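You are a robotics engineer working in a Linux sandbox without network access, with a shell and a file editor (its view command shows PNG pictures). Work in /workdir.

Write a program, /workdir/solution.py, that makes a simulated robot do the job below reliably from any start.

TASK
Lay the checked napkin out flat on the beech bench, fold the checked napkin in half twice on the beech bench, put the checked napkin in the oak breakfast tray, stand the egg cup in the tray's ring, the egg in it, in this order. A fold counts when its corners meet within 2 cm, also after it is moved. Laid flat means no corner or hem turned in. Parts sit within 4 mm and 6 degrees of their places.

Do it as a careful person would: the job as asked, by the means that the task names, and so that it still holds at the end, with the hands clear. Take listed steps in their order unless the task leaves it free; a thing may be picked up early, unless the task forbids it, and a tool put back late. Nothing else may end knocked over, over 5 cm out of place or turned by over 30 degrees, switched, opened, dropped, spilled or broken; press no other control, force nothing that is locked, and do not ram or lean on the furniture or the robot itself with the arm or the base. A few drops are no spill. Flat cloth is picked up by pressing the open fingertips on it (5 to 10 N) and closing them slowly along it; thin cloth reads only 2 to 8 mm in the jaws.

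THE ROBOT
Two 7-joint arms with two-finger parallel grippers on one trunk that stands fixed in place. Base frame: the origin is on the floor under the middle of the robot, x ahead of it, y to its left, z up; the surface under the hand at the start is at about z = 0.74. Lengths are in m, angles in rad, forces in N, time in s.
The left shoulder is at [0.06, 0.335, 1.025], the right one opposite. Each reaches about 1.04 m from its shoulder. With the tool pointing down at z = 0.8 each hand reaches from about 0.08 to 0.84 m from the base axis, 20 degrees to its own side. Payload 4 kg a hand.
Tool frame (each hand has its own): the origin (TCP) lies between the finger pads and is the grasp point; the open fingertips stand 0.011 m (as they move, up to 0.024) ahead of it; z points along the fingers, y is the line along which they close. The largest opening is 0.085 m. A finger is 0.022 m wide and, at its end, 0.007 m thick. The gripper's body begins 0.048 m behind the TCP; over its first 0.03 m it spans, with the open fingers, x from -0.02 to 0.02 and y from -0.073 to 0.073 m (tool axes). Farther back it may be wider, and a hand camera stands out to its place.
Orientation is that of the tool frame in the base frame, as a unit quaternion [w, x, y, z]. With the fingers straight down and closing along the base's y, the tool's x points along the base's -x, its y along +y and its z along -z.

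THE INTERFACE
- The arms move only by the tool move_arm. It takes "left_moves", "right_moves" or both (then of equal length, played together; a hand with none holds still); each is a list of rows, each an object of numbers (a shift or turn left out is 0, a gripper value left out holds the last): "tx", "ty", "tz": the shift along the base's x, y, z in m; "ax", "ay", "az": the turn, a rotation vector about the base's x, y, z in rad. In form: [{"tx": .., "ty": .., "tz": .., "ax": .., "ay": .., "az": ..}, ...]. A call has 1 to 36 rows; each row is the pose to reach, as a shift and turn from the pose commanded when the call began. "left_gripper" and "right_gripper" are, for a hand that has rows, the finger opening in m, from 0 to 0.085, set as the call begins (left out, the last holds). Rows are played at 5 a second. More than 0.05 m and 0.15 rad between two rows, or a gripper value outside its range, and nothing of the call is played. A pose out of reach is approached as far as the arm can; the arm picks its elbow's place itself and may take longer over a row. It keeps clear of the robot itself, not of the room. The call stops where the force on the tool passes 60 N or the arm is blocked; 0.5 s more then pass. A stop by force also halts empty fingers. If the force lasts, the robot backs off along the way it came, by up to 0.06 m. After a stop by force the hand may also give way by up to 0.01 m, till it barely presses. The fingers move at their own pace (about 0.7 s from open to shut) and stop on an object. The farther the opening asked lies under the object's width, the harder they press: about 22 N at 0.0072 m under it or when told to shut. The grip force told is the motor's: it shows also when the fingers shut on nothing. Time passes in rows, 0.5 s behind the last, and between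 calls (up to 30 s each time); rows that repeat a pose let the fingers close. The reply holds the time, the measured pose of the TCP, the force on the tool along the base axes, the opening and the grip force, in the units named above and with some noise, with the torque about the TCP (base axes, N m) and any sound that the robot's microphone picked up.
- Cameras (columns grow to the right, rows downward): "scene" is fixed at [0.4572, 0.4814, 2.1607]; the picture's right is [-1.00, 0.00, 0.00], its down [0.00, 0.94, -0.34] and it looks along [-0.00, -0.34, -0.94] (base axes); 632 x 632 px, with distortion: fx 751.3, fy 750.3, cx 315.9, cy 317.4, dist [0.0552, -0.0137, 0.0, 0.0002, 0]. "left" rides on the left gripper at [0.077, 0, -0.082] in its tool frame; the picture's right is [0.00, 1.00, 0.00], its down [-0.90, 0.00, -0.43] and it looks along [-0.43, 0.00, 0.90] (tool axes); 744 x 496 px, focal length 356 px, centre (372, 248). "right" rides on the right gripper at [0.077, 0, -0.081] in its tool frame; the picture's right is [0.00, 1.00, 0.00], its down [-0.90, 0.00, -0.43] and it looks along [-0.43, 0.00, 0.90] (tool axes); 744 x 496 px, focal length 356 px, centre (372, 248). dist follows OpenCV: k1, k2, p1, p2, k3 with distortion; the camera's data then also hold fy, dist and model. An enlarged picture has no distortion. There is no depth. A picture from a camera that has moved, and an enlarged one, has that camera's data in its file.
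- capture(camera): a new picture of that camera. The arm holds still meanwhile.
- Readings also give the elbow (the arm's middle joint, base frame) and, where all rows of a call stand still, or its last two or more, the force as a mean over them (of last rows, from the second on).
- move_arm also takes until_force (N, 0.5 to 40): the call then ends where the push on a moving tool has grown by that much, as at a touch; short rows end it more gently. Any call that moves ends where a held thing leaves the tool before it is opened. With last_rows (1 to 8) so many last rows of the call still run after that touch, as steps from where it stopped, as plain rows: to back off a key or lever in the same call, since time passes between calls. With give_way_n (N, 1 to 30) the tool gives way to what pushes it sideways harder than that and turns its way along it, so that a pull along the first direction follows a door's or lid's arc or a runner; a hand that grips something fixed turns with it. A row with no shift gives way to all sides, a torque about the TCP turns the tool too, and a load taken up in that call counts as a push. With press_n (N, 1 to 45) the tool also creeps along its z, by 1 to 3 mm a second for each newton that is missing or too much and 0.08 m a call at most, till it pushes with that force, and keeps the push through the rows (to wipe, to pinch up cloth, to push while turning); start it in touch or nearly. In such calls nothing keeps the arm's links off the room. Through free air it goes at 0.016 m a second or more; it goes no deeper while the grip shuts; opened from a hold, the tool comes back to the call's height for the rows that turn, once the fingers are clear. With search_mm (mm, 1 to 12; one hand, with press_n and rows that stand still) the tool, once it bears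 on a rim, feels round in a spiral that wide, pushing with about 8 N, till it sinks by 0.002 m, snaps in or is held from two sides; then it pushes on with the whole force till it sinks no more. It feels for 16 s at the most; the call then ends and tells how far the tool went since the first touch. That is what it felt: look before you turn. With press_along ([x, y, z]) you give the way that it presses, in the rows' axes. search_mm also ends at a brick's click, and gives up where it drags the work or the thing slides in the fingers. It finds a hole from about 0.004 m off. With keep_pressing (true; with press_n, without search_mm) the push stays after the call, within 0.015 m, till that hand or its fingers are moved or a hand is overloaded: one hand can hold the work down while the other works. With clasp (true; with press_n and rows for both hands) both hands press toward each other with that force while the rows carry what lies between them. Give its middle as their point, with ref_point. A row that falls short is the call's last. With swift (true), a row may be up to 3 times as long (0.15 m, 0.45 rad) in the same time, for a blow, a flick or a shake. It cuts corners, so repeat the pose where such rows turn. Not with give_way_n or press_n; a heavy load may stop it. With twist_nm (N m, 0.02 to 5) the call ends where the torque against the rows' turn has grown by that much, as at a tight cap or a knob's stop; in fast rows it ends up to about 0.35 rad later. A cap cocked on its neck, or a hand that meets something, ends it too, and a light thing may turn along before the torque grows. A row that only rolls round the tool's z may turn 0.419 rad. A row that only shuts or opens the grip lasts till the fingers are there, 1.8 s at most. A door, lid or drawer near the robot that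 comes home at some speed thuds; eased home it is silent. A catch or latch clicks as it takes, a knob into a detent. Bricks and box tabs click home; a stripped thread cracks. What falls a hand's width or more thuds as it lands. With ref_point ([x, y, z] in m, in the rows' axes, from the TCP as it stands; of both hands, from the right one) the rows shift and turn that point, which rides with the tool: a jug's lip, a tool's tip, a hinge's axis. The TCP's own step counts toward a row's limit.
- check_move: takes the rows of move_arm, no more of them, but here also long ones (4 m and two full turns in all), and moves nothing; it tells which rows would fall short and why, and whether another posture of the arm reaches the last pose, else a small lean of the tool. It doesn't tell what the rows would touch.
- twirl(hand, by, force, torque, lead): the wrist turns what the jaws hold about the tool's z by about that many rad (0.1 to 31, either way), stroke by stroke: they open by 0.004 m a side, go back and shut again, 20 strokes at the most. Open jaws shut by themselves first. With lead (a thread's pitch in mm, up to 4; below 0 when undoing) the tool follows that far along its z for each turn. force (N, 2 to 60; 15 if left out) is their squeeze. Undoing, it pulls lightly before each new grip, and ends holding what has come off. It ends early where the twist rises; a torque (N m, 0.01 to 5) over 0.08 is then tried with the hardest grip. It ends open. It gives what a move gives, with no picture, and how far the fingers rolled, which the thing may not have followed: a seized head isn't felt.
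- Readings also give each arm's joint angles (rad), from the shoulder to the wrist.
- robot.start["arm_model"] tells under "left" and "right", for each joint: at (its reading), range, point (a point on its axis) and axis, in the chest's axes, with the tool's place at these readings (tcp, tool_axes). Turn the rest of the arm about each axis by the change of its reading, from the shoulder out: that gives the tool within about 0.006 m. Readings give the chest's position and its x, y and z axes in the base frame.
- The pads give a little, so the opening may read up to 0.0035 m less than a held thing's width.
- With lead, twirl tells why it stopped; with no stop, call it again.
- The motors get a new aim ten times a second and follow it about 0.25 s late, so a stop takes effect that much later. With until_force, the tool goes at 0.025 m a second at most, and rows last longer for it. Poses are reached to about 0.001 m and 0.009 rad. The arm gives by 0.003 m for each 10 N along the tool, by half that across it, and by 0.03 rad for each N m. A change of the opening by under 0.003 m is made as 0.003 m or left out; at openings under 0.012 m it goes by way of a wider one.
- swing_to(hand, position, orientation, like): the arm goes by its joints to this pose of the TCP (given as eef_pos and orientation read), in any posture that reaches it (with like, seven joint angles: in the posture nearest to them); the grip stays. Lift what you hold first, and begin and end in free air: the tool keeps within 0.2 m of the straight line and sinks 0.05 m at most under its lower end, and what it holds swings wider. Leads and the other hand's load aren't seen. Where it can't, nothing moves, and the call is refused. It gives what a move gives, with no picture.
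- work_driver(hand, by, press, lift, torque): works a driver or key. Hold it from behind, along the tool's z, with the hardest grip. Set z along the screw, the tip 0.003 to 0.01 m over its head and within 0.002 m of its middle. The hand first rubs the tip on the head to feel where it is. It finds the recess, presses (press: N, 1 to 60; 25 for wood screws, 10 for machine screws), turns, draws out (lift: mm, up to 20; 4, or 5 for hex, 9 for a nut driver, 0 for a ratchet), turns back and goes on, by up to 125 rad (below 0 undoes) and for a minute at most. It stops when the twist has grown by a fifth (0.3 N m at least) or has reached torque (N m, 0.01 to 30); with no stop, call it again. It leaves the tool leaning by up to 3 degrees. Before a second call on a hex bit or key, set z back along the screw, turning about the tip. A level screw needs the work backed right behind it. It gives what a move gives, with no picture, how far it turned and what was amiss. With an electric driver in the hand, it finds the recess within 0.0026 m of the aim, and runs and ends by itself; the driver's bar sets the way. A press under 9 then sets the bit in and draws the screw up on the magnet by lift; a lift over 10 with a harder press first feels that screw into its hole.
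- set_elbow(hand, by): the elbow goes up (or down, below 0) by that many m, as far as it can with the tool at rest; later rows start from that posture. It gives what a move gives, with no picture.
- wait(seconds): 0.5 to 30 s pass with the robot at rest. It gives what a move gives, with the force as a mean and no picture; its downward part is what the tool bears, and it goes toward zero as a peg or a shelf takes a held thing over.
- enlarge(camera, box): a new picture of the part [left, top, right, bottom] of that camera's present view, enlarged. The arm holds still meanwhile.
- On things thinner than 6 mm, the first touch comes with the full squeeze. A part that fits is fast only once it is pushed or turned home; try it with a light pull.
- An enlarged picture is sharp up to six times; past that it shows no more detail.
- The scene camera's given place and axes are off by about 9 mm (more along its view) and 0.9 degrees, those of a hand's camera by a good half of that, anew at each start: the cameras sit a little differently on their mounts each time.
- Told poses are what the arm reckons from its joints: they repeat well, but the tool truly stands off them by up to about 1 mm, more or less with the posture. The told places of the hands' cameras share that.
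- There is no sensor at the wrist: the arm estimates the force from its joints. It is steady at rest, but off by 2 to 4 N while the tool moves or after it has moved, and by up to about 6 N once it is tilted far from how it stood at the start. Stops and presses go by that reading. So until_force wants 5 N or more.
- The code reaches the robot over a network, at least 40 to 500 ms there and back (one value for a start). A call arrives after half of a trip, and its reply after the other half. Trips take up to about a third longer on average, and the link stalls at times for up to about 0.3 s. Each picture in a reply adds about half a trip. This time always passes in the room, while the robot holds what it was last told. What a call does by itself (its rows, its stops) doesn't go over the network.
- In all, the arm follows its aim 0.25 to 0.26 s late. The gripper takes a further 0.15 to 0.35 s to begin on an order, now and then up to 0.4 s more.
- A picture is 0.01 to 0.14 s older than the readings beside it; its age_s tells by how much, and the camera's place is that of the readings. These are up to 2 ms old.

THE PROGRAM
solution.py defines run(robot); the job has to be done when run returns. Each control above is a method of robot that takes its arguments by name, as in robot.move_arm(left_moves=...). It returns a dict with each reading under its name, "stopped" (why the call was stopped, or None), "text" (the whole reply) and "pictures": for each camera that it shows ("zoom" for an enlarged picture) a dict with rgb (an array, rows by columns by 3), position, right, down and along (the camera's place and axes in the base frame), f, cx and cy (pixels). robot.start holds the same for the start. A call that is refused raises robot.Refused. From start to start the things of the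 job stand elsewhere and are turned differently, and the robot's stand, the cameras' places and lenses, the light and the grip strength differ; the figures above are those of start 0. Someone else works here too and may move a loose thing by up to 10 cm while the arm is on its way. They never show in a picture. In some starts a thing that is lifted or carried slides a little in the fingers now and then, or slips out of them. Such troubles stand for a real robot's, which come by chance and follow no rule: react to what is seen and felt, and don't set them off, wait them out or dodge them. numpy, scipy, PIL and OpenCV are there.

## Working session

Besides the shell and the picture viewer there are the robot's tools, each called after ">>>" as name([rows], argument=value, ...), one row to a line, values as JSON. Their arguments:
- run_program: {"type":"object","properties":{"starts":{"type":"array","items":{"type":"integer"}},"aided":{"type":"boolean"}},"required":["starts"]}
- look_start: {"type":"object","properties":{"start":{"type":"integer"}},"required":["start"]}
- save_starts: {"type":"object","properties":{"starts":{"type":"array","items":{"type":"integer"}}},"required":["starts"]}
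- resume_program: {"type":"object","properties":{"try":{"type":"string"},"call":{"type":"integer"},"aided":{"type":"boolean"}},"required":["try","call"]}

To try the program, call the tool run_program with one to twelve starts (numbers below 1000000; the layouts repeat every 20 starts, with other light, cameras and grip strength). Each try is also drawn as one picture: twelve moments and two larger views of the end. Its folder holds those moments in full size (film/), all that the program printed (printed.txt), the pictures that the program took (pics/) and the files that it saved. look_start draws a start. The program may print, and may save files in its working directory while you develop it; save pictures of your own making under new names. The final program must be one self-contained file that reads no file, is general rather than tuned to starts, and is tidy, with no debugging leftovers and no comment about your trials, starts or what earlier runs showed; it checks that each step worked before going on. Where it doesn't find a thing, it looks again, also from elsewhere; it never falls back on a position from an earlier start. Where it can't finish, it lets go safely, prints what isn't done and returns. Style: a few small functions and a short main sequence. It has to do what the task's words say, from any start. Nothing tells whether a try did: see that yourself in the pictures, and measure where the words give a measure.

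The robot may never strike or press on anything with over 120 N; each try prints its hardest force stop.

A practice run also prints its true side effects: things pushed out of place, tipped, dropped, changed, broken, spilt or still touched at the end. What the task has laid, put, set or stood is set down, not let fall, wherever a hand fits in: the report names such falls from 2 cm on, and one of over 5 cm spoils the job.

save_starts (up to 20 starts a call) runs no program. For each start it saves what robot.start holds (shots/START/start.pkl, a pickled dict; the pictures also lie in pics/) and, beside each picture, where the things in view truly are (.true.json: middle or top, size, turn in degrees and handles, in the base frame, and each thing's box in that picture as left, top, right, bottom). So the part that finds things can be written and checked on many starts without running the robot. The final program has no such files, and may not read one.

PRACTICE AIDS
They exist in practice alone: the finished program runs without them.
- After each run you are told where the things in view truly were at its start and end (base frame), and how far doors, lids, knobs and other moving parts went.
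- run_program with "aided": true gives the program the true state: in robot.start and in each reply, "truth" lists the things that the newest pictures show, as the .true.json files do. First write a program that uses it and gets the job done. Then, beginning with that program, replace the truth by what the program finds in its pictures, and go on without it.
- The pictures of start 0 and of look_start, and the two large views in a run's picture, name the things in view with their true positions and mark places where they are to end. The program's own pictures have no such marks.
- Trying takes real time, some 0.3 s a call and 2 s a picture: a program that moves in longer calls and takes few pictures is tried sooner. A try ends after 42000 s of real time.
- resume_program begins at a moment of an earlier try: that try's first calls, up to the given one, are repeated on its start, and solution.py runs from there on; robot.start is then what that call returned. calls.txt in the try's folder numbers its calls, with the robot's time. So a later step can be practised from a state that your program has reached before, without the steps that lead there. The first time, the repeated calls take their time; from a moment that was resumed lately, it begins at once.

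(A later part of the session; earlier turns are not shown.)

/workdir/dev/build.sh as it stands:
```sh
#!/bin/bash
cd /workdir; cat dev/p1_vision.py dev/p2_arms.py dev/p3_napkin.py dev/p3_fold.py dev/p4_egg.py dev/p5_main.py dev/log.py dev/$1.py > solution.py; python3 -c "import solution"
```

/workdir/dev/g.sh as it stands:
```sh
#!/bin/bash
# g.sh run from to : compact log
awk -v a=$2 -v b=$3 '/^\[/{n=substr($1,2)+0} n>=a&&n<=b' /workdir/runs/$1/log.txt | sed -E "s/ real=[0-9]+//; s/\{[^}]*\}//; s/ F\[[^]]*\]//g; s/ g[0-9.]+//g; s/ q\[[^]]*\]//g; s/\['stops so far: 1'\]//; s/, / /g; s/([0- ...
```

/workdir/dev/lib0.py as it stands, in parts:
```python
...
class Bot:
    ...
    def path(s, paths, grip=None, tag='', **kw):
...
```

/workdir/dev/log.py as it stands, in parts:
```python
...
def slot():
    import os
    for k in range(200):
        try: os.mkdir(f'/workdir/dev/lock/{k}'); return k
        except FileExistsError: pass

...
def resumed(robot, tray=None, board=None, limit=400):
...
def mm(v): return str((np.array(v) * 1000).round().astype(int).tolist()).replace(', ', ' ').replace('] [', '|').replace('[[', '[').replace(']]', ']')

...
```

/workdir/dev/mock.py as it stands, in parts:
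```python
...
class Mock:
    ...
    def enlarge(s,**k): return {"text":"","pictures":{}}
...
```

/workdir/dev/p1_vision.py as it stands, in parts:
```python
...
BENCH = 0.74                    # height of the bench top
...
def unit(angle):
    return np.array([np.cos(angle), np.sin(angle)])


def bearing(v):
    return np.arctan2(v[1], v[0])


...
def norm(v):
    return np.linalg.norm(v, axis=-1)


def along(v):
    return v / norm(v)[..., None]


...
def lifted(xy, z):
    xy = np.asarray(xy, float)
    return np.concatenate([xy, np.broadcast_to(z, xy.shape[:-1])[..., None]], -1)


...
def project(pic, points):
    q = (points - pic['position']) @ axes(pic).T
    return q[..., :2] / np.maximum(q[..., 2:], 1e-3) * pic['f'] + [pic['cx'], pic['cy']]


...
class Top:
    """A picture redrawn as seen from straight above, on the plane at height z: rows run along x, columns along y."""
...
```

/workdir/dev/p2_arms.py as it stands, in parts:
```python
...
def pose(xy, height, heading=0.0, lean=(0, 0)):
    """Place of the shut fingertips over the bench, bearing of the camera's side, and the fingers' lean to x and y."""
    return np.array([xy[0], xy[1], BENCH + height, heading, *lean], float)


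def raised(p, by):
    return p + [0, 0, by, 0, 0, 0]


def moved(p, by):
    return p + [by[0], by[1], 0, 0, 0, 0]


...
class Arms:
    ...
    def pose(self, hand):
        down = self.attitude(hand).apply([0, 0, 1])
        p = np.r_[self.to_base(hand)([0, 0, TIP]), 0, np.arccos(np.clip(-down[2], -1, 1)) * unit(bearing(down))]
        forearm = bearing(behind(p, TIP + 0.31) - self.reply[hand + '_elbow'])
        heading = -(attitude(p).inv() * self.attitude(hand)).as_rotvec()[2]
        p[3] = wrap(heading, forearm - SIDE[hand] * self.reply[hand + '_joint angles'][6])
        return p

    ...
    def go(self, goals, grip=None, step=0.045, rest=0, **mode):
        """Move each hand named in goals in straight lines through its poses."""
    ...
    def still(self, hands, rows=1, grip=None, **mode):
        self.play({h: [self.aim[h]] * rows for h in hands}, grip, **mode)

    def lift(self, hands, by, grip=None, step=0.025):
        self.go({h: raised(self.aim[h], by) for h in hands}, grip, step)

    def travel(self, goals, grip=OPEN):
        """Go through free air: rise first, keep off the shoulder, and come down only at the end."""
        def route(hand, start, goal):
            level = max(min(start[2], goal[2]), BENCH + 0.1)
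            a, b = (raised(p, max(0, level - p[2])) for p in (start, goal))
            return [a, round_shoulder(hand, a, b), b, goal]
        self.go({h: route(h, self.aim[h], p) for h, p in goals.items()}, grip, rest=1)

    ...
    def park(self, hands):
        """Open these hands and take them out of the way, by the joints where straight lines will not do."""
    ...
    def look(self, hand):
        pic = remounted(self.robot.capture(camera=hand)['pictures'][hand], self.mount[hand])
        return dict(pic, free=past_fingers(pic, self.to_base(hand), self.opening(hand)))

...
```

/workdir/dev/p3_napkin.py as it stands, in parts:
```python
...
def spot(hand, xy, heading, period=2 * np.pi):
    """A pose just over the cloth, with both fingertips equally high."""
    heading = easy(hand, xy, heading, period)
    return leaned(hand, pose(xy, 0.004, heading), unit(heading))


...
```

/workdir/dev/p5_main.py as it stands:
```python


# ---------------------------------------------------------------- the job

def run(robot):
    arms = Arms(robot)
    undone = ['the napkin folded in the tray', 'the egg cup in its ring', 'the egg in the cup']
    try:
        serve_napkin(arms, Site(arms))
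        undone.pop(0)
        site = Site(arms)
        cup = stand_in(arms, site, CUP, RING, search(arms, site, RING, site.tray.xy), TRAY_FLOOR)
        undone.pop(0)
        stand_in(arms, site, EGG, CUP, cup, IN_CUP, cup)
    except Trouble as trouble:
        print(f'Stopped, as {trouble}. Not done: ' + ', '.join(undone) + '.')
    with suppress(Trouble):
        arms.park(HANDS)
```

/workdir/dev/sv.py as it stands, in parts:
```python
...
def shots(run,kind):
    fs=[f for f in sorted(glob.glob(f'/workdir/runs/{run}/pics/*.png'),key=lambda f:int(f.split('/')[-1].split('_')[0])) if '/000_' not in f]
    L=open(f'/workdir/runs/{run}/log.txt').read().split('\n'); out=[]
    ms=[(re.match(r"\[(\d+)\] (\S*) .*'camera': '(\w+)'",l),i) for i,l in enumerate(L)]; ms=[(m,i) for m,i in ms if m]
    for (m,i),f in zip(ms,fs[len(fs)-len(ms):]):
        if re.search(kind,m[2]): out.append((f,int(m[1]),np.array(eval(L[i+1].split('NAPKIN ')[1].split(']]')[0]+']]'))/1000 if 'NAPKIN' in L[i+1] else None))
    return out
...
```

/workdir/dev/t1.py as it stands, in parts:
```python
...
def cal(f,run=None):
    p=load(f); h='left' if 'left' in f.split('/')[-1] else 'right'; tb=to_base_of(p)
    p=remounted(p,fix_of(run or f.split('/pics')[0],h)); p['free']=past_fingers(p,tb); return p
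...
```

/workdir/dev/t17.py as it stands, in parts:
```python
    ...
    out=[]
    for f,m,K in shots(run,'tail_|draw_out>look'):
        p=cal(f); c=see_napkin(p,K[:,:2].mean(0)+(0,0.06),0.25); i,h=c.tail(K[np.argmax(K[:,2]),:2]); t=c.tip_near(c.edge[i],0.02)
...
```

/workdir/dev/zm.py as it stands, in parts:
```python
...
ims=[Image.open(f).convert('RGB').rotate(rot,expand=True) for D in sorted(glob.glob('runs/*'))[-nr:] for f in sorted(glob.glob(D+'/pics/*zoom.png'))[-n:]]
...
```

View /tmp/a.png

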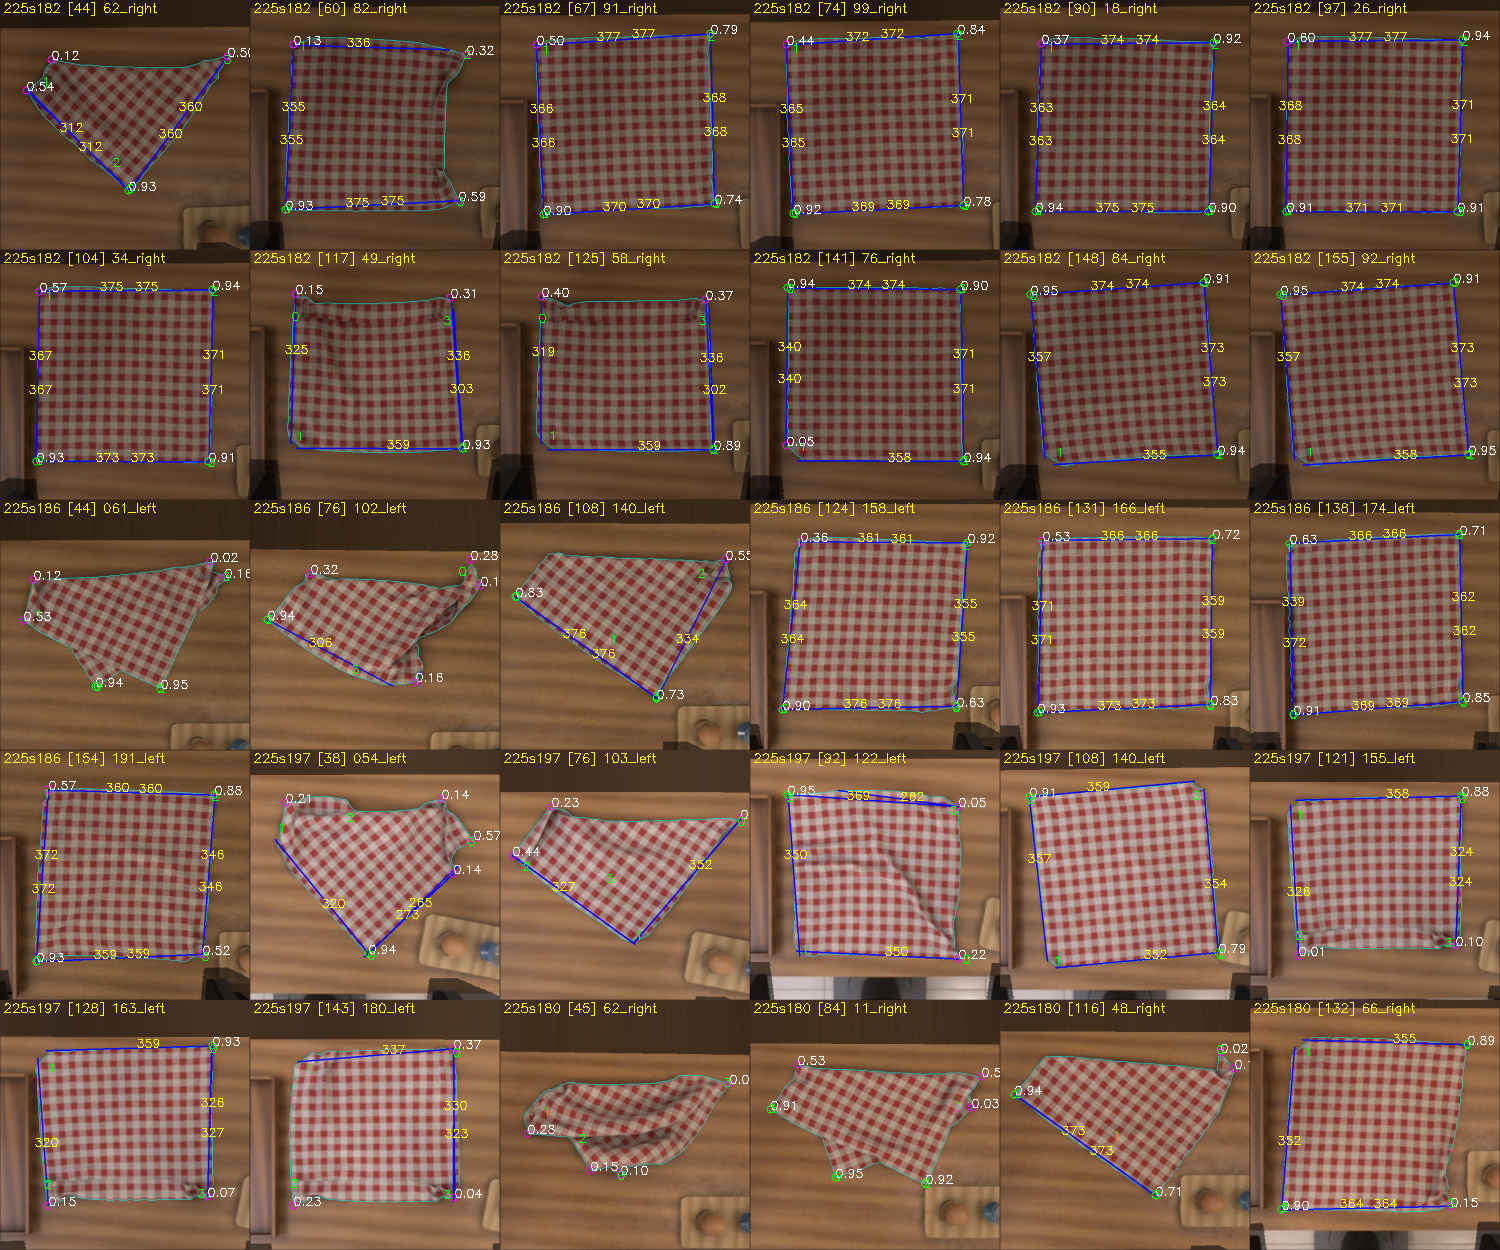

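```bash
cd /workdir; cat > dev/t21.py <<'E'
import sys,re,numpy as np
L=open(f'/workdir/runs/{sys.argv[1]}/log.txt').read().split('\n'); c=int(sys.argv[4]) if len(sys.argv)>4 else 1
for a,b in zip(L,L[1:]):
    m=re.match(r'\[(\d+)\] (\S*)',a)
    if m and int(sys.argv[2])<=int(m[1])<=int(sys.argv[3]) and 'NAPKIN' in b and 'look' not in m[2]:
        K=np.array(eval(b.split('NAPKIN ')[1].split(']]')[0]+']]')); d=np.linalg.norm(K-K[c],axis=1).round().astype(int)
        print(m[1],m[2][:22],K[c].tolist(),np.delete(d,c).tolist(),b.split()[-1])
E
python3 dev/t21.py 225_start182 57 156 | sed 's/, / /g'
cat > dev/x55.py <<'E'

def peek(arms, xy, hand='left', dirs=(0.0, 1.2)):
    for a in dirs:
        arms.travel({hand: pose(xy - 0.05 * unit(a), 0.03, a, 0.9 * unit(a))})
        pic = arms.look(hand); u, v = project(pic, lifted(xy, BENCH + 0.003)).astype(int).tolist()
        R.enlarge(camera=hand, box=[u - 90, v - 60, u + 90, v + 60])
def run(robot):
    arms, site = resumed(robot, (0.405, 0.37, 0), (0.315, -0.308, 0.03))
    arms.park(['right'])
    k = K(); print(mm(k))
    peek(arms, k[1, :2], dirs=(0.0, -1.0))
E
dev/build.sh x55
```

```text
57 spread>hang_flat>unpin [670 176 764] [355 355 478] 0.766
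58 unpinch>lift>go [671 176 763] [355 355 479] 0.767
61 smooth>travel>go [671 176 763] [355 355 479] 0.767
62 spread>smooth>go [670 176 743] [354 355 477] 0.766
63 spread>smooth>still [670 176 741] [354 355 477] 0.766
64 spread>smooth>go [691 214 741] [360 362 501] 0.751
65 smooth>lift>go [686 211 750] [355 357 496] 0.751
68 smooth>travel>go [686 211 750] [355 357 496] 0.751
69 spread>smooth>go [688 211 743] [357 357 497] 0.751
70 spread>smooth>still [688 211 741] [357 357 497] 0.751
71 spread>smooth>go [699 220 741] [360 355 502] 0.752
72 smooth>lift>go [695 217 750] [355 353 497] 0.751
75 pinch>travel>go [695 217 750] [355 353 497] 0.751
76 hang_flat>pinch>go [695 217 750] [355 353 497] 0.751
77 pinch>shut>still [695 217 750] [355 353 497] 0.751
78 hang_flat>pinch>shut [695 217 750] [354 355 485] 0.754
79 hang_flat>pinch>shut [694 217 750] [352 357 477] 0.756
80 hang_flat>pinch>shut [692 217 750] [351 359 465] 0.756
81 pinch>lift>go [689 217 750] [349 359 458] 0.782
82 hang_flat>drape>go [793 174 842] [272 343 389] 1.151
83 hang_flat>drape>go [691 180 750] [338 354 445] 0.774
84 spread>hang_flat>go [668 181 750] [346 359 447] 0.767
85 hang_flat>unpinch>stil [668 181 750] [346 359 448] 0.767
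86 spread>hang_flat>unpin [668 180 750] [348 357 470] 0.756
87 spread>hang_flat>unpin [668 180 750] [354 353 494] 0.752
88 unpinch>lift>go [668 180 750] [354 353 493] 0.752
91 smooth>travel>go [668 180 750] [354 353 493] 0.752
92 spread>smooth>go [670 181 743] [356 354 495] 0.749
93 spread>smooth>still [671 181 741] [357 354 496] 0.748
94 spread>smooth>go [685 197 741] [360 362 506] 0.747
95 smooth>lift>go [681 194 750] [357 359 501] 0.75
98 smooth>travel>go [681 194 750] [357 359 501] 0.75
99 spread>smooth>go [681 194 744] [357 359 501] 0.748
100 spread>smooth>still [682 194 741] [358 359 501] 0.747
101 spread>smooth>go [692 200 741] [361 358 505] 0.748
102 smooth>lift>go [688 198 750] [357 357 501] 0.75
105 pinch>travel>go [688 198 750] [357 357 501] 0.75
106 turn_over>pinch>go [688 198 750] [357 357 501] 0.75
107 pinch>shut>still [688 198 750] [357 357 502] 0.75
108 turn_over>pinch>shut [688 198 750] [354 357 491] 0.754
109 turn_over>pinch>shut [687 198 750] [353 359 481] 0.756
110 turn_over>pinch>shut [686 198 750] [351 361 473] 0.756
111 pinch>lift>go [683 198 750] [350 361 461] 0.782
112 turn_over>drape>go [256 177 831] [296 347 409] 1.144
113 turn_over>drape>go [341 174 741] [257 353 396] 0.775
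114 turn_over>release>stil [341 174 741] [258 352 404] 0.762
115 release>lift>go [341 174 741] [258 352 404] 0.762
119 sweep>travel>go [341 174 741] [258 352 404] 0.762
120 turn_over>sweep>go [328 182 741] [259 349 411] 0.76
121 turn_over>sweep>still [330 180 740] [257 346 408] 0.76
122 turn_over>sweep>go [330 185 740] [257 355 411] 0.76
123 sweep>lift>go [332 180 742] [255 348 405] 0.76
126 pinch>travel>go [332 180 742] [255 348 405] 0.76
127 hang_flat>pinch>go [332 180 742] [255 348 405] 0.76
128 pinch>shut>still [332 179 740] [255 347 405] 0.76
129 hang_flat>pinch>shut [332 166 740] [254 318 395] 0.76
130 hang_flat>pinch>shut [331 153 740] [254 291 385] 0.76
131 hang_flat>pinch>shut [331 140 740] [254 269 375] 0.76
132 pinch>lift>go [328 129 758] [257 254 367] 0.784
133 hang_flat>drape>go [788 121 1122] [311 249 408] 1.15
134 hang_flat>drape>go [379 131 750] [348 255 456] 0.773
135 spread>hang_flat>go [354 116 740] [345 225 439] 0.769
136 hang_flat>unpinch>stil [355 116 740] [344 225 439] 0.769
137 spread>hang_flat>unpin [351 150 740] [342 293 464] 0.758
138 spread>hang_flat>unpin [349 181 740] [343 355 486] 0.746
139 unpinch>lift>go [349 178 741] [342 349 484] 0.747
142 smooth>travel>go [349 178 741] [342 349 484] 0.747
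143 spread>smooth>go [349 178 741] [342 349 484] 0.747
144 spread>smooth>still [349 178 740] [342 349 484] 0.747
145 spread>smooth>go [316 180 740] [344 344 484] 0.748
146 smooth>lift>go [316 178 741] [344 344 483] 0.749
149 sweep>travel>go [316 178 741] [344 344 483] 0.749
150 spread>sweep>go [316 178 741] [344 344 483] 0.749
151 spread>sweep>still [316 178 741] [344 344 483] 0.749
152 spread>sweep>go [316 178 741] [344 349 483] 0.747
153 sweep>lift>go [316 177 741] [344 346 482] 0.748
156 pinch>travel>go [316 177 741] [344 346 482] 0.748
```

>>> resume_program(try="225_start182", call=67, aided=true)

```text
start 182: the program ran to its end; ended at 210 s after 12 calls; force stops 0; side effects: none; picture: runs/226_start182/film.png
truly, at the start (base frame, m): checked napkin middle [0.558, -0.334, 0.759], its own corners [[0.585, -0.296, 0.741], [0.645, -0.387, 0.741], [0.528, -0.406, 0.741], [0.434, -0.224, 0.741]], 27% lying open; beech bench top [0.585, 0.19, 0.74], turned -90.0 degrees; oak breakfast tray top [0.443, 0.37, 0.746], turned -90.0 degrees; egg cup middle [0.307, -0.345, 0.771], turned 163.0 degrees; boiled egg middle [0.314, -0.263, 0.777], turned 2.0 degrees; egg board middle [0.315, -0.308, 0.752], turned 2.0 degrees; oak breakfast tray middle [0.405, 0.37, 0.751], turned -90.0 degrees
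truly, at the end (base frame, m): checked napkin middle [0.526, 0.037, 0.741], its own corners [[0.331, 0.213, 0.742], [0.686, 0.211, 0.75], [0.714, -0.145, 0.748], [0.352, -0.155, 0.741]], 99% lying open; beech bench top [0.585, 0.19, 0.74], turned -90.0 degrees; oak breakfast tray top [0.443, 0.37, 0.746], turned -90.0 degrees; egg cup middle [0.307, -0.345, 0.771], turned 163.0 degrees; boiled egg middle [0.314, -0.263, 0.777], turned 2.0 degrees; oak breakfast tray middle [0.405, 0.37, 0.751], turned -90.0 degrees; egg board middle [0.315, -0.308, 0.752], turned 2.0 degrees
[331 213 742|686 211 750|714 -145 748|352 -155 741]
```

```bash
cd /workdir; cat dev/zm.py; ls runs/226_start182/pics; cat > dev/z2.py <<'E'
import sys,glob,cv2,numpy as np
W=int(sys.argv[2]); ims=[]
for r in sys.argv[3:]:
    for f in sorted(glob.glob(f'/workdir/runs/{r}/pics/*zoom*.png'),key=lambda f:int(f.split('/')[-1].split('_')[0])):
        im=cv2.imread(f); im=np.clip(cv2.resize(im,(W,W*2//3),interpolation=cv2.INTER_AREA)*(130/im.mean()),0,255).astype(np.uint8); cv2.putText(im,r[:3]+' '+f.split('/')[-1][:3],(2,11),0,0.4,(0,255,255),1); ims.append(im)
c=int(sys.argv[1]); ims+=[ims[0]*0]*(-len(ims)%c)
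cv2.imwrite('/tmp/a.png',np.vstack([np.hstack(ims[i:i+c]) for i in range(0,len(ims),c)]))
E
python3 dev/z2.py 2 480 226_start182
```

```text
import glob, sys
from PIL import Image
nr, n, rot = int(sys.argv[1]), int(sys.argv[2]), int(sys.argv[3])
ims=[Image.open(f).convert('RGB').rotate(rot,expand=True) for D in sorted(glob.glob('runs/*'))[-nr:] for f in sorted(glob.glob(D+'/pics/*zoom.png'))[-n:]]
if ims:
    w=400; h=int(w*ims[0].height/ims[0].width)
    W=Image.new('RGB',(w*4,h*((len(ims)+3)//4)))
    for k,i in enumerate(ims): W.paste(i.resize((w,h)).point(lambda v:min(255,int(v*1.4))),((k%4)*w,(k//4)*h))
    W.save('/tmp/a.png')
else: Image.new('RGB',(32,32)).save('/tmp/a.png')
092_right.json
092_right.png
094_left.json
094_left.png
095_right.json
095_right.png
101_left.json
101_left.png
102_zoom.json
102_zoom.png
104_left.json
104_left.png
105_zoom.json
105_zoom.png
```

View /tmp/a.png

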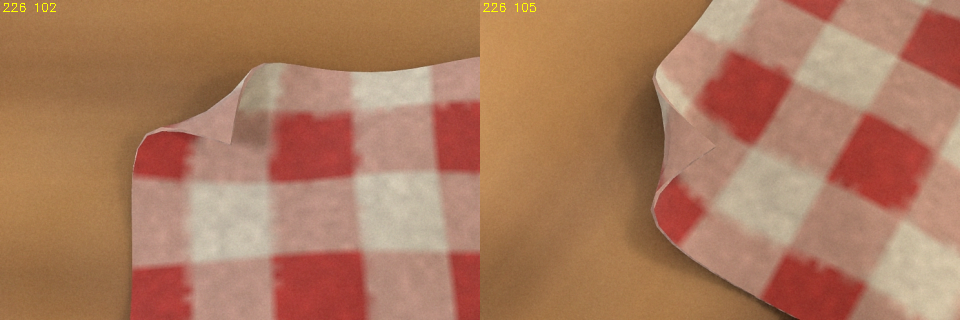

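```bash
cd /workdir; cat >> dev/log.py <<'E'

def peek(arms, xy, hand='left', a=-1.0):
    arms.travel({hand: pose(xy - 0.05 * unit(a), 0.03, a, 0.9 * unit(a))})
    pic = arms.look(hand); u, v = project(pic, lifted(xy, BENCH + 0.003)).astype(int).tolist()
    R.enlarge(camera=hand, box=[u - 90, v - 60, u + 90, v + 60])

def ear(tag, arms=None, c=1):
    k = K(); print(f'[{R.n}]', tag, mm(k[c]), mm(np.delete(norm(k - k[c]), c)), mm(arms.aim['left'][:3]) if arms else '')
E
cat > dev/x55.py <<'E'

def run(robot):
    arms, site = resumed(robot, (0.405, 0.37, 0), (0.315, -0.308, 0.03))
    k = K()[:, :2]; C = k[0] + k[2] - k[3]; out = along(C - k[3]); print(mm(C))
    p = spot('right', C - 0.24 * out, bearing(out), np.pi)
    S = lambda d, z=0: raised(spot('left', C - d * out, bearing(out) + np.pi / 2, np.pi), z)
    arms.travel({'right': raised(p, 0.02), 'left': S(0.06, 0.03)}, 0.0)
    arms.go({'right': p}); arms.still(['right'], 3, press_n=5, keep_pressing=True)
    for force, rows in ((6, 5), (20, 5), (40, 20)):
        arms.go({'left': [S(0.06, 0.02), S(0.06, -0.001)]}, step=0.02, rest=1)
        arms.go({'left': S(0.013, -0.001)}, step=0.006); ear('swept', arms)
        arms.still(['left'], rows, press_n=force); ear(f'press {force}', arms)
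        arms.lift(['left'], 0.04); ear('lifted')
    peek(arms, C - 0.015 * out)
E
dev/build.sh x55
```

```text
(no output)
```

>>> resume_program(try="225_start182", call=67, aided=true)

```text
start 182: the program ran to its end; ended at 229 s after 21 calls; force stops 0; side effects: napkin is still touched; picture: runs/227_start182/film.png
truly, at the start (base frame, m): checked napkin middle [0.558, -0.334, 0.759], its own corners [[0.585, -0.296, 0.741], [0.645, -0.387, 0.741], [0.528, -0.406, 0.741], [0.434, -0.224, 0.741]], 27% lying open; beech bench top [0.585, 0.19, 0.74], turned -90.0 degrees; oak breakfast tray top [0.443, 0.37, 0.746], turned -90.0 degrees; egg cup middle [0.307, -0.345, 0.771], turned 163.0 degrees; boiled egg middle [0.314, -0.263, 0.777], turned 2.0 degrees; egg board middle [0.315, -0.308, 0.752], turned 2.0 degrees; oak breakfast tray middle [0.405, 0.37, 0.751], turned -90.0 degrees
truly, at the end (base frame, m): checked napkin middle [0.527, 0.037, 0.741], its own corners [[0.332, 0.213, 0.742], [0.689, 0.212, 0.755], [0.714, -0.145, 0.748], [0.352, -0.155, 0.741]], 99% lying open; beech bench top [0.585, 0.19, 0.74], turned -90.0 degrees; oak breakfast tray top [0.443, 0.37, 0.746], turned -90.0 degrees; egg cup middle [0.307, -0.345, 0.771], turned 163.0 degrees; boiled egg middle [0.314, -0.263, 0.777], turned 2.0 degrees; oak breakfast tray middle [0.405, 0.37, 0.751], turned -90.0 degrees; egg board middle [0.315, -0.308, 0.752], turned 2.0 degrees
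[693 223]
[8] swept [697 221 756] [366 366 511] [685 214 743]
[9] press 6 [698 219 751] [367 364 510] [685 213 739]
[10] lifted [690 214 755] [359 360 501] 
[12] swept [697 220 756] [366 365 510] [684 213 743]
[13] press 20 [700 218 751] [369 363 510] [687 213 735]
[14] lifted [689 213 755] [358 359 499] 
[16] swept [697 220 755] [366 365 510] [685 214 743]
[17] press 40 [702 218 751] [370 363 512] [689 213 729]
[18] lifted [691 216 753] [359 362 503]
```

```bash
cd /workdir; sed -i 's/S(0.013, -0.001)/S(-0.006, -0.001)/; s/C = k\[0\] + k\[2\] - k\[3\];/C = k[0] + k[2] - k[3] + (0.003, -0.003);/' dev/x55.py; dev/build.sh x55
```

```text
(no output)
```

>>> resume_program(try="225_start182", call=67, aided=true)

```text
start 182: the program ran to its end; ended at 231 s after 21 calls; force stops 0; side effects: napkin is still touched; picture: runs/228_start182/film.png
truly, at the start (base frame, m): checked napkin middle [0.558, -0.334, 0.759], its own corners [[0.585, -0.296, 0.741], [0.645, -0.387, 0.741], [0.528, -0.406, 0.741], [0.434, -0.224, 0.741]], 27% lying open; beech bench top [0.585, 0.19, 0.74], turned -90.0 degrees; oak breakfast tray top [0.443, 0.37, 0.746], turned -90.0 degrees; egg cup middle [0.307, -0.345, 0.771], turned 163.0 degrees; boiled egg middle [0.314, -0.263, 0.777], turned 2.0 degrees; egg board middle [0.315, -0.308, 0.752], turned 2.0 degrees; oak breakfast tray middle [0.405, 0.37, 0.751], turned -90.0 degrees
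truly, at the end (base frame, m): checked napkin middle [0.527, 0.037, 0.741], its own corners [[0.334, 0.216, 0.742], [0.697, 0.217, 0.758], [0.714, -0.145, 0.748], [0.352, -0.155, 0.741]], 99% lying open; beech bench top [0.585, 0.19, 0.74], turned -90.0 degrees; oak breakfast tray top [0.443, 0.37, 0.746], turned -90.0 degrees; egg cup middle [0.307, -0.345, 0.771], turned 163.0 degrees; boiled egg middle [0.314, -0.263, 0.777], turned 2.0 degrees; oak breakfast tray middle [0.405, 0.37, 0.751], turned -90.0 degrees; egg board middle [0.315, -0.308, 0.752], turned 2.0 degrees
[696 220]
[8] swept [706 228 741] [375 373 522] [699 225 742]
[9] press 6 [708 228 740] [377 373 523] [701 225 739]
[10] lifted [696 219 758] [365 365 508] 
[12] swept [706 227 743] [375 372 521] [700 225 743]
[13] press 20 [709 227 740] [378 372 523] [702 224 735]
[14] lifted [696 219 758] [365 365 508] 
[16] swept [706 227 742] [375 372 521] [700 224 743]
[17] press 40 [712 226 740] [378 371 524] [706 223 729]
[18] lifted [703 224 750] [369 369 517]
```

```bash
cd /workdir; python3 - <<'E'
s=open('dev/x55.py').read()
s=s.replace('((6, 5), (20, 5), (40, 20))','((8, 25), (8, 72), (40, 8), (40, 36))').replace("    peek(arms, C - 0.015 * out)\n","")
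open('dev/x55.py','w').write(s)
E
dev/build.sh x55
```

```text
(no output)
```

>>> resume_program(try="225_start182", call=67, aided=true)

```text
start 182: the program ran to its end; ended at 257 s after 23 calls; force stops 0; side effects: napkin is still touched; picture: runs/229_start182/film.png
truly, at the start (base frame, m): checked napkin middle [0.558, -0.334, 0.759], its own corners [[0.585, -0.296, 0.741], [0.645, -0.387, 0.741], [0.528, -0.406, 0.741], [0.434, -0.224, 0.741]], 27% lying open; beech bench top [0.585, 0.19, 0.74], turned -90.0 degrees; oak breakfast tray top [0.443, 0.37, 0.746], turned -90.0 degrees; egg cup middle [0.307, -0.345, 0.771], turned 163.0 degrees; boiled egg middle [0.314, -0.263, 0.777], turned 2.0 degrees; egg board middle [0.315, -0.308, 0.752], turned 2.0 degrees; oak breakfast tray middle [0.405, 0.37, 0.751], turned -90.0 degrees
truly, at the end (base frame, m): checked napkin middle [0.528, 0.037, 0.741], its own corners [[0.335, 0.216, 0.742], [0.703, 0.222, 0.75], [0.714, -0.145, 0.748], [0.352, -0.154, 0.741]], 99% lying open; beech bench top [0.585, 0.19, 0.74], turned -90.0 degrees; oak breakfast tray top [0.443, 0.37, 0.746], turned -90.0 degrees; egg cup middle [0.307, -0.345, 0.771], turned 163.0 degrees; boiled egg middle [0.314, -0.263, 0.777], turned 2.0 degrees; oak breakfast tray middle [0.405, 0.37, 0.751], turned -90.0 degrees; egg board middle [0.315, -0.308, 0.752], turned 2.0 degrees
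[696 220]
[8] swept [707 228 742] [376 373 522] [700 225 743]
[9] press 8 [707 228 740] [376 373 522] [701 224 739]
[10] lifted [696 220 758] [365 366 509] 
[12] swept [706 228 743] [375 373 522] [700 225 743]
[14] press 8 [705 228 740] [374 373 521] [699 224 739]
[15] lifted [695 219 758] [364 365 508] 
[17] swept [706 228 742] [375 373 522] [700 224 743]
[18] press 40 [711 227 740] [378 372 524] [706 223 729]
[19] lifted [702 224 751] [369 369 516] 
[21] swept [708 226 742] [375 371 521] [701 225 743]
[22] press 40 [713 225 740] [378 370 523] [706 223 729]
[23] lifted [703 222 751] [368 367 514]
```

```bash
cd /workdir; rm -rf dev/lock/*; cat > dev/x55.py <<'E'

def run(robot):
    v = slot(); print('variant', v)
    arms, site = resumed(robot, (0.405, 0.37, 0), (0.315, -0.308, 0.03))
    k = K()[:, :2]; C = np.array([0.706, 0.228]); out = along(C - k[3]); L = ['left']
    p = spot('right', C - 0.25 * out, bearing(out), np.pi)
    S = lambda d, z=0, a=np.pi / 2: raised(spot('left', C - d * out, bearing(out) + a, np.pi), z)
    arms.travel({'right': raised(p, 0.02), 'left': S(0.07, 0.03)}, 0.0)
    arms.go({'right': p}); arms.still(['right'], 3, press_n=5, keep_pressing=True)
    def sweep(d, a=np.pi / 2, grip=0.0):
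        arms.go({'left': [S(0.07, 0.02, a), S(0.07, -0.001, a)]}, grip, step=0.02, rest=1)
        arms.go({'left': S(d, -0.001, a)}, step=0.006)
    def up(tag): ear(tag, arms); arms.lift(L, 0.04); ear('   lifted')
    if v == 0:
        for f in (8, 20):
            sweep(0.008); arms.still(L, 4, press_n=f); arms.go({'left': moved(arms.aim['left'], 0.012 * out)}, step=0.003, press_n=f); up(f'rub {f}')
        sweep(0.008); arms.still(L, 6, press_n=30); up('30')
    if v == 1:
        for d in (0.012, 0.002, -0.003):
            sweep(d); arms.still(L, 7, press_n=40); up(f'40 at {d}')
    if v == 2:
        for g in (0.022, 0.016, 0.006):
            sweep(0.017, 0, 0.03); arms.still(L, 4, press_n=8); ear('down', arms); arms.still(L, 2, g, press_n=8); ear(f'shut {g}'); arms.still(L, 2, 0.03, press_n=8); up('open')
E
dev/build.sh x55
```

```text
(no output)
```

>>> resume_program(try="225_start182", call=67, aided=true)

```text
start 182: the program crashed; ended at 190 s after 0 calls; force stops 0; side effects: none; picture: runs/230_start182/film.png
truly, at the start (base frame, m): checked napkin middle [0.558, -0.334, 0.759], its own corners [[0.585, -0.296, 0.741], [0.645, -0.387, 0.741], [0.528, -0.406, 0.741], [0.434, -0.224, 0.741]], 27% lying open; beech bench top [0.585, 0.19, 0.74], turned -90.0 degrees; oak breakfast tray top [0.443, 0.37, 0.746], turned -90.0 degrees; egg cup middle [0.307, -0.345, 0.771], turned 163.0 degrees; boiled egg middle [0.314, -0.263, 0.777], turned 2.0 degrees; egg board middle [0.315, -0.308, 0.752], turned 2.0 degrees; oak breakfast tray middle [0.405, 0.37, 0.751], turned -90.0 degrees
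truly, at the end (base frame, m): checked napkin middle [0.526, 0.037, 0.741], its own corners [[0.331, 0.213, 0.742], [0.686, 0.211, 0.75], [0.714, -0.145, 0.748], [0.352, -0.155, 0.741]], 99% lying open; beech bench top [0.585, 0.19, 0.74], turned -90.0 degrees; oak breakfast tray top [0.443, 0.37, 0.746], turned -90.0 degrees; egg cup middle [0.307, -0.345, 0.771], turned 163.0 degrees; boiled egg middle [0.314, -0.263, 0.777], turned 2.0 degrees; oak breakfast tray middle [0.405, 0.37, 0.751], turned -90.0 degrees
Traceback (most recent call last):
  File "solution.py", line 1426, in run
    v = slot(); print('variant', v)
  File "solution.py", line 1365, in slot
    try: os.mkdir(f'/workdir/dev/lock/{k}'); return k
         ~~~~~~~~^^^^^^^^^^^^^^^^^^^^^^^^^^
FileNotFoundError: [Errno 2] No such file or directory: '/workdir/dev/lock/0'
```

>>> resume_program(try="225_start182", call=67, aided=true)

```text
start 182: the program crashed; ended at 190 s after 0 calls; force stops 0; side effects: none; picture: runs/231_start182/film.png
truly, at the start (base frame, m): checked napkin middle [0.558, -0.334, 0.759], its own corners [[0.585, -0.296, 0.741], [0.645, -0.387, 0.741], [0.528, -0.406, 0.741], [0.434, -0.224, 0.741]], 27% lying open; beech bench top [0.585, 0.19, 0.74], turned -90.0 degrees; oak breakfast tray top [0.443, 0.37, 0.746], turned -90.0 degrees; egg cup middle [0.307, -0.345, 0.771], turned 163.0 degrees; boiled egg middle [0.314, -0.263, 0.777], turned 2.0 degrees; egg board middle [0.315, -0.308, 0.752], turned 2.0 degrees; oak breakfast tray middle [0.405, 0.37, 0.751], turned -90.0 degrees
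truly, at the end (base frame, m): checked napkin middle [0.526, 0.037, 0.741], its own corners [[0.331, 0.213, 0.742], [0.686, 0.211, 0.75], [0.714, -0.145, 0.748], [0.352, -0.155, 0.741]], 99% lying open; beech bench top [0.585, 0.19, 0.74], turned -90.0 degrees; oak breakfast tray top [0.443, 0.37, 0.746], turned -90.0 degrees; egg cup middle [0.307, -0.345, 0.771], turned 163.0 degrees; boiled egg middle [0.314, -0.263, 0.777], turned 2.0 degrees; oak breakfast tray middle [0.405, 0.37, 0.751], turned -90.0 degrees
Traceback (most recent call last):
  File "solution.py", line 1426, in run
    v = slot(); print('variant', v)
  File "solution.py", line 1365, in slot
    try: os.mkdir(f'/workdir/dev/lock/{k}'); return k
         ~~~~~~~~^^^^^^^^^^^^^^^^^^^^^^^^^^
FileNotFoundError: [Errno 2] No such file or directory: '/workdir/dev/lock/0'
```

>>> resume_program(try="225_start182", call=67, aided=true)

```text
start 182: the program crashed; ended at 190 s after 0 calls; force stops 0; side effects: none; picture: runs/232_start182/film.png
truly, at the start (base frame, m): checked napkin middle [0.558, -0.334, 0.759], its own corners [[0.585, -0.296, 0.741], [0.645, -0.387, 0.741], [0.528, -0.406, 0.741], [0.434, -0.224, 0.741]], 27% lying open; beech bench top [0.585, 0.19, 0.74], turned -90.0 degrees; oak breakfast tray top [0.443, 0.37, 0.746], turned -90.0 degrees; egg cup middle [0.307, -0.345, 0.771], turned 163.0 degrees; boiled egg middle [0.314, -0.263, 0.777], turned 2.0 degrees; egg board middle [0.315, -0.308, 0.752], turned 2.0 degrees; oak breakfast tray middle [0.405, 0.37, 0.751], turned -90.0 degrees
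truly, at the end (base frame, m): checked napkin middle [0.526, 0.037, 0.741], its own corners [[0.331, 0.213, 0.742], [0.686, 0.211, 0.75], [0.714, -0.145, 0.748], [0.352, -0.155, 0.741]], 99% lying open; beech bench top [0.585, 0.19, 0.74], turned -90.0 degrees; oak breakfast tray top [0.443, 0.37, 0.746], turned -90.0 degrees; egg cup middle [0.307, -0.345, 0.771], turned 163.0 degrees; boiled egg middle [0.314, -0.263, 0.777], turned 2.0 degrees; oak breakfast tray middle [0.405, 0.37, 0.751], turned -90.0 degrees
Traceback (most recent call last):
  File "solution.py", line 1426, in run
    v = slot(); print('variant', v)
  File "solution.py", line 1365, in slot
    try: os.mkdir(f'/workdir/dev/lock/{k}'); return k
         ~~~~~~~~^^^^^^^^^^^^^^^^^^^^^^^^^^
FileNotFoundError: [Errno 2] No such file or directory: '/workdir/dev/lock/0'
```

```bash
cd /workdir; mkdir -p dev/lock; ls -ld dev/lock
```

```text
drwxr-xr-x 2 agent agent 4096 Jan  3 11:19 dev/lock
```

>>> resume_program(try="225_start182", call=67, aided=true)

```text
start 182: the program ran to its end; ended at 227 s after 20 calls; force stops 0; side effects: napkin is still touched; picture: runs/233_start182/film.png
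truly, at the start (base frame, m): checked napkin middle [0.558, -0.334, 0.759], its own corners [[0.585, -0.296, 0.741], [0.645, -0.387, 0.741], [0.528, -0.406, 0.741], [0.434, -0.224, 0.741]], 27% lying open; beech bench top [0.585, 0.19, 0.74], turned -90.0 degrees; oak breakfast tray top [0.443, 0.37, 0.746], turned -90.0 degrees; egg cup middle [0.307, -0.345, 0.771], turned 163.0 degrees; boiled egg middle [0.314, -0.263, 0.777], turned 2.0 degrees; egg board middle [0.315, -0.308, 0.752], turned 2.0 degrees; oak breakfast tray middle [0.405, 0.37, 0.751], turned -90.0 degrees
truly, at the end (base frame, m): checked napkin middle [0.531, 0.04, 0.741], its own corners [[0.343, 0.221, 0.742], [0.701, 0.223, 0.758], [0.719, -0.139, 0.749], [0.352, -0.151, 0.741]], 97% lying open; beech bench top [0.585, 0.19, 0.74], turned -90.0 degrees; oak breakfast tray top [0.443, 0.37, 0.746], turned -90.0 degrees; boiled egg middle [0.314, -0.263, 0.777], turned 2.0 degrees; oak breakfast tray middle [0.405, 0.37, 0.751], turned -90.0 degrees; egg board middle [0.315, -0.308, 0.752], turned 2.0 degrees
variant 0
[10] rub 8 [715 234 740] [379 378 531] [709 229 739]
[11]    lifted [699 223 758] [363 367 512] 
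[15] rub 20 [721 236 740] [378 378 535] [711 226 735]
[16]    lifted [701 223 758] [358 363 512] 
[19] 30 [714 230 740] [371 369 526] [704 221 732]
[20]    lifted [701 222 758] [358 362 511]
```

>>> resume_program(try="225_start182", call=67, aided=true)

```text
start 182: the program ran to its end; ended at 225 s after 18 calls; force stops 0; side effects: napkin is still touched; picture: runs/234_start182/film.png
truly, at the start (base frame, m): checked napkin middle [0.558, -0.334, 0.759], its own corners [[0.585, -0.296, 0.741], [0.645, -0.387, 0.741], [0.528, -0.406, 0.741], [0.434, -0.224, 0.741]], 27% lying open; beech bench top [0.585, 0.19, 0.74], turned -90.0 degrees; oak breakfast tray top [0.443, 0.37, 0.746], turned -90.0 degrees; egg cup middle [0.307, -0.345, 0.771], turned 163.0 degrees; boiled egg middle [0.314, -0.263, 0.777], turned 2.0 degrees; egg board middle [0.315, -0.308, 0.752], turned 2.0 degrees; oak breakfast tray middle [0.405, 0.37, 0.751], turned -90.0 degrees
truly, at the end (base frame, m): checked napkin middle [0.527, 0.037, 0.741], its own corners [[0.334, 0.216, 0.742], [0.7, 0.217, 0.758], [0.714, -0.145, 0.748], [0.352, -0.154, 0.741]], 99% lying open; beech bench top [0.585, 0.19, 0.74], turned -90.0 degrees; oak breakfast tray top [0.443, 0.37, 0.746], turned -90.0 degrees; boiled egg middle [0.314, -0.263, 0.777], turned 2.0 degrees; oak breakfast tray middle [0.405, 0.37, 0.751], turned -90.0 degrees; egg board middle [0.315, -0.308, 0.752], turned 2.0 degrees
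variant 1
[9] 40 at 0.012 [711 226 740] [378 371 523] [703 218 729]
[10]    lifted [702 224 752] [369 369 516] 
[13] 40 at 0.002 [712 225 740] [378 370 523] [710 226 728]
[14]    lifted [704 224 750] [370 369 517] 
[17] 40 at -0.003 [712 225 740] [378 370 523] [712 230 728]
[18]    lifted [700 218 758] [366 363 510]
```

>>> resume_program(try="225_start182", call=67, aided=true)

```text
start 182: the program ran to its end; ended at 234 s after 24 calls; force stops 0; side effects: napkin is still touched; picture: runs/235_start182/film.png
truly, at the start (base frame, m): checked napkin middle [0.558, -0.334, 0.759], its own corners [[0.585, -0.296, 0.741], [0.645, -0.387, 0.741], [0.528, -0.406, 0.741], [0.434, -0.224, 0.741]], 27% lying open; beech bench top [0.585, 0.19, 0.74], turned -90.0 degrees; oak breakfast tray top [0.443, 0.37, 0.746], turned -90.0 degrees; egg cup middle [0.307, -0.345, 0.771], turned 163.0 degrees; boiled egg middle [0.314, -0.263, 0.777], turned 2.0 degrees; egg board middle [0.315, -0.308, 0.752], turned 2.0 degrees; oak breakfast tray middle [0.405, 0.37, 0.751], turned -90.0 degrees
truly, at the end (base frame, m): checked napkin middle [0.551, 0.065, 0.743], its own corners [[0.376, 0.239, 0.742], [0.704, 0.233, 0.75], [0.748, -0.077, 0.749], [0.382, -0.134, 0.741]], 89% lying open; beech bench top [0.585, 0.19, 0.74], turned -90.0 degrees; oak breakfast tray top [0.443, 0.37, 0.746], turned -90.0 degrees; boiled egg middle [0.314, -0.263, 0.777], turned 2.0 degrees; oak breakfast tray middle [0.405, 0.37, 0.751], turned -90.0 degrees; egg board middle [0.315, -0.308, 0.752], turned 2.0 degrees
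variant 2
[9] down [712 238 751] [338 343 508] [695 214 738]
[10] shut 0.022 [715 236 752] [339 341 507] 
[11] open [714 239 751] [338 343 509] [695 214 738]
[12]    lifted [709 245 755] [334 346 509] 
[15] down [706 257 750] [334 340 510] [695 214 738]
[16] shut 0.016 [702 255 751] [331 336 505] 
[17] open [705 257 750] [334 338 508] [696 214 738]
[18]    lifted [711 247 751] [338 326 504] 
[21] down [711 246 750] [341 325 503] [695 215 738]
[22] shut 0.006 [713 241 751] [337 320 500] 
[23] open [711 235 751] [335 314 494] [697 215 738]
[24]    lifted [704 233 750] [328 313 488]
```

```bash
cd /workdir; cat > dev/t22.py <<'E'
import sys; sys.path.insert(0,'/workdir/dev')
from sv import *
rows=[]
for run in sys.argv[2:]:
    ims=[]
    for f,n,K in shots(run,'draw_out>look')[:int(sys.argv[1])]:
        held=K[np.argmax(K[:,2])]; k=K[(np.argmax(K[:,2])+2)%4]; W=165; half=0.11
        t=Top(cal(f),k[:2]-(0,0.05),half); im=cv2.resize(t.rgb[::-1,::-1],(W,W),interpolation=cv2.INTER_AREA); im=np.clip(im*(135/im.mean()),0,255).astype(np.uint8)
        for j,q in enumerate(K): cv2.putText(im,str(j),tuple(int(W*(1-v/(2*half)))+d for v,d in zip((q[:2]-t.origin)[::-1],(-3,4))),0,0.35,(0,255,0),1)
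        cv2.putText(im,f'{run[-3:]} {n} z{k[2]*1000-740:.0f} d{norm(k-held)*1000:.0f}',(2,11),0,0.38,(0,0,255),1); ims.append(im)
    rows.append(np.hstack((ims+[ims[0]*0]*9)[:int(sys.argv[1])]))
cv2.imwrite('/tmp/a.png',np.vstack(rows)[...,::-1])
E
python3 dev/t22.py 9 225_start180 225_start182 225_start184 225_start186 225_start192 225_start197; dev/g.sh 225_start182 14 20 200 | grep -A1 -E 'draw_out|lift' | cut -c1-170;  dev/g.sh 222_start160 14 20 200 | grep NAPKIN
```

```text
[14] pinch>lift>go t=32.4   l [0.419 0.48 1.044] o0.085 | r [0.452 -0.251 0.791] o0.002
      NAPKIN [[585 -296 740] [645 -387 741] [529 -406 741] [434 -223 771]] 0.26 0.801
[15] draw_out>draw_out>go t=38.5   l [0.420 0.480 1.043] o0.085 | r [0.508 0.090 1.259] o0.002
      NAPKIN [[499 132 934] [573 143 789] [493 128 930] [519 76 1223]] 0.12 1.254
[16] open_out>draw_out>draw_out t=43.1   l [0.420 0.480 1.043] o0.085 | r [0.508 0.089 1.259] o0.002
      NAPKIN [[498 117 933] [582 138 793] [500 137 930] [520 75 1223]] 0.12 1.254
[17] draw_out>draw_out>go t=47.5   l [0.420 0.480 1.043] o0.085 | r [0.538 -0.399 0.823] o0.002
      NAPKIN [[479 -172 741] [625 -3 778] [468 -104 741] [538 -428 794]] 0.4 0.813
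[18] draw_out>travel>go t=51.3   l [0.410 0.019 1.083] o0.085 | r [0.538 -0.399 0.824] o0.002
      NAPKIN [[479 -172 741] [626 -3 778] [468 -104 741] [538 -429 795]] 0.4 0.813
[19] draw_out>draw_out>look t=51.3   
      NAPKIN [[479 -172 741] [625 -3 778] [468 -104 741] [538 -429 795]] 0.4 0.813
[20] draw_out>draw_out>go t=59.7   l [0.420 0.48 1.044] o0.085 | r [0.510 0.071 1.248] o0.002
      NAPKIN [[511 108 918] [503 20 758] [557 119 902] [508 111 1238]] 0.13 1.238
      NAPKIN [[707 -352 740] [750 -432 742] [629 -442 741] [569 -248 782]] 0.27 0.796
      NAPKIN [[606 81 903] [653 153 748] [627 88 904] [603 59 1235]] 0.14 1.242
      NAPKIN [[615 90 906] [623 152 753] [631 102 903] [603 59 1236]] 0.13 1.243
      NAPKIN [[603 -185 741] [621 55 750] [650 -219 753] [625 -440 811]] 0.46 0.811
      NAPKIN [[603 -185 741] [621 55 750] [650 -219 753] [625 -440 812]] 0.46 0.812
      NAPKIN [[603 -185 741] [621 55 750] [650 -219 753] [625 -440 812]] 0.46 0.812
      NAPKIN [[603 -185 741] [621 55 750] [650 -219 753] [626 -440 812]] 0.46 0.812
```

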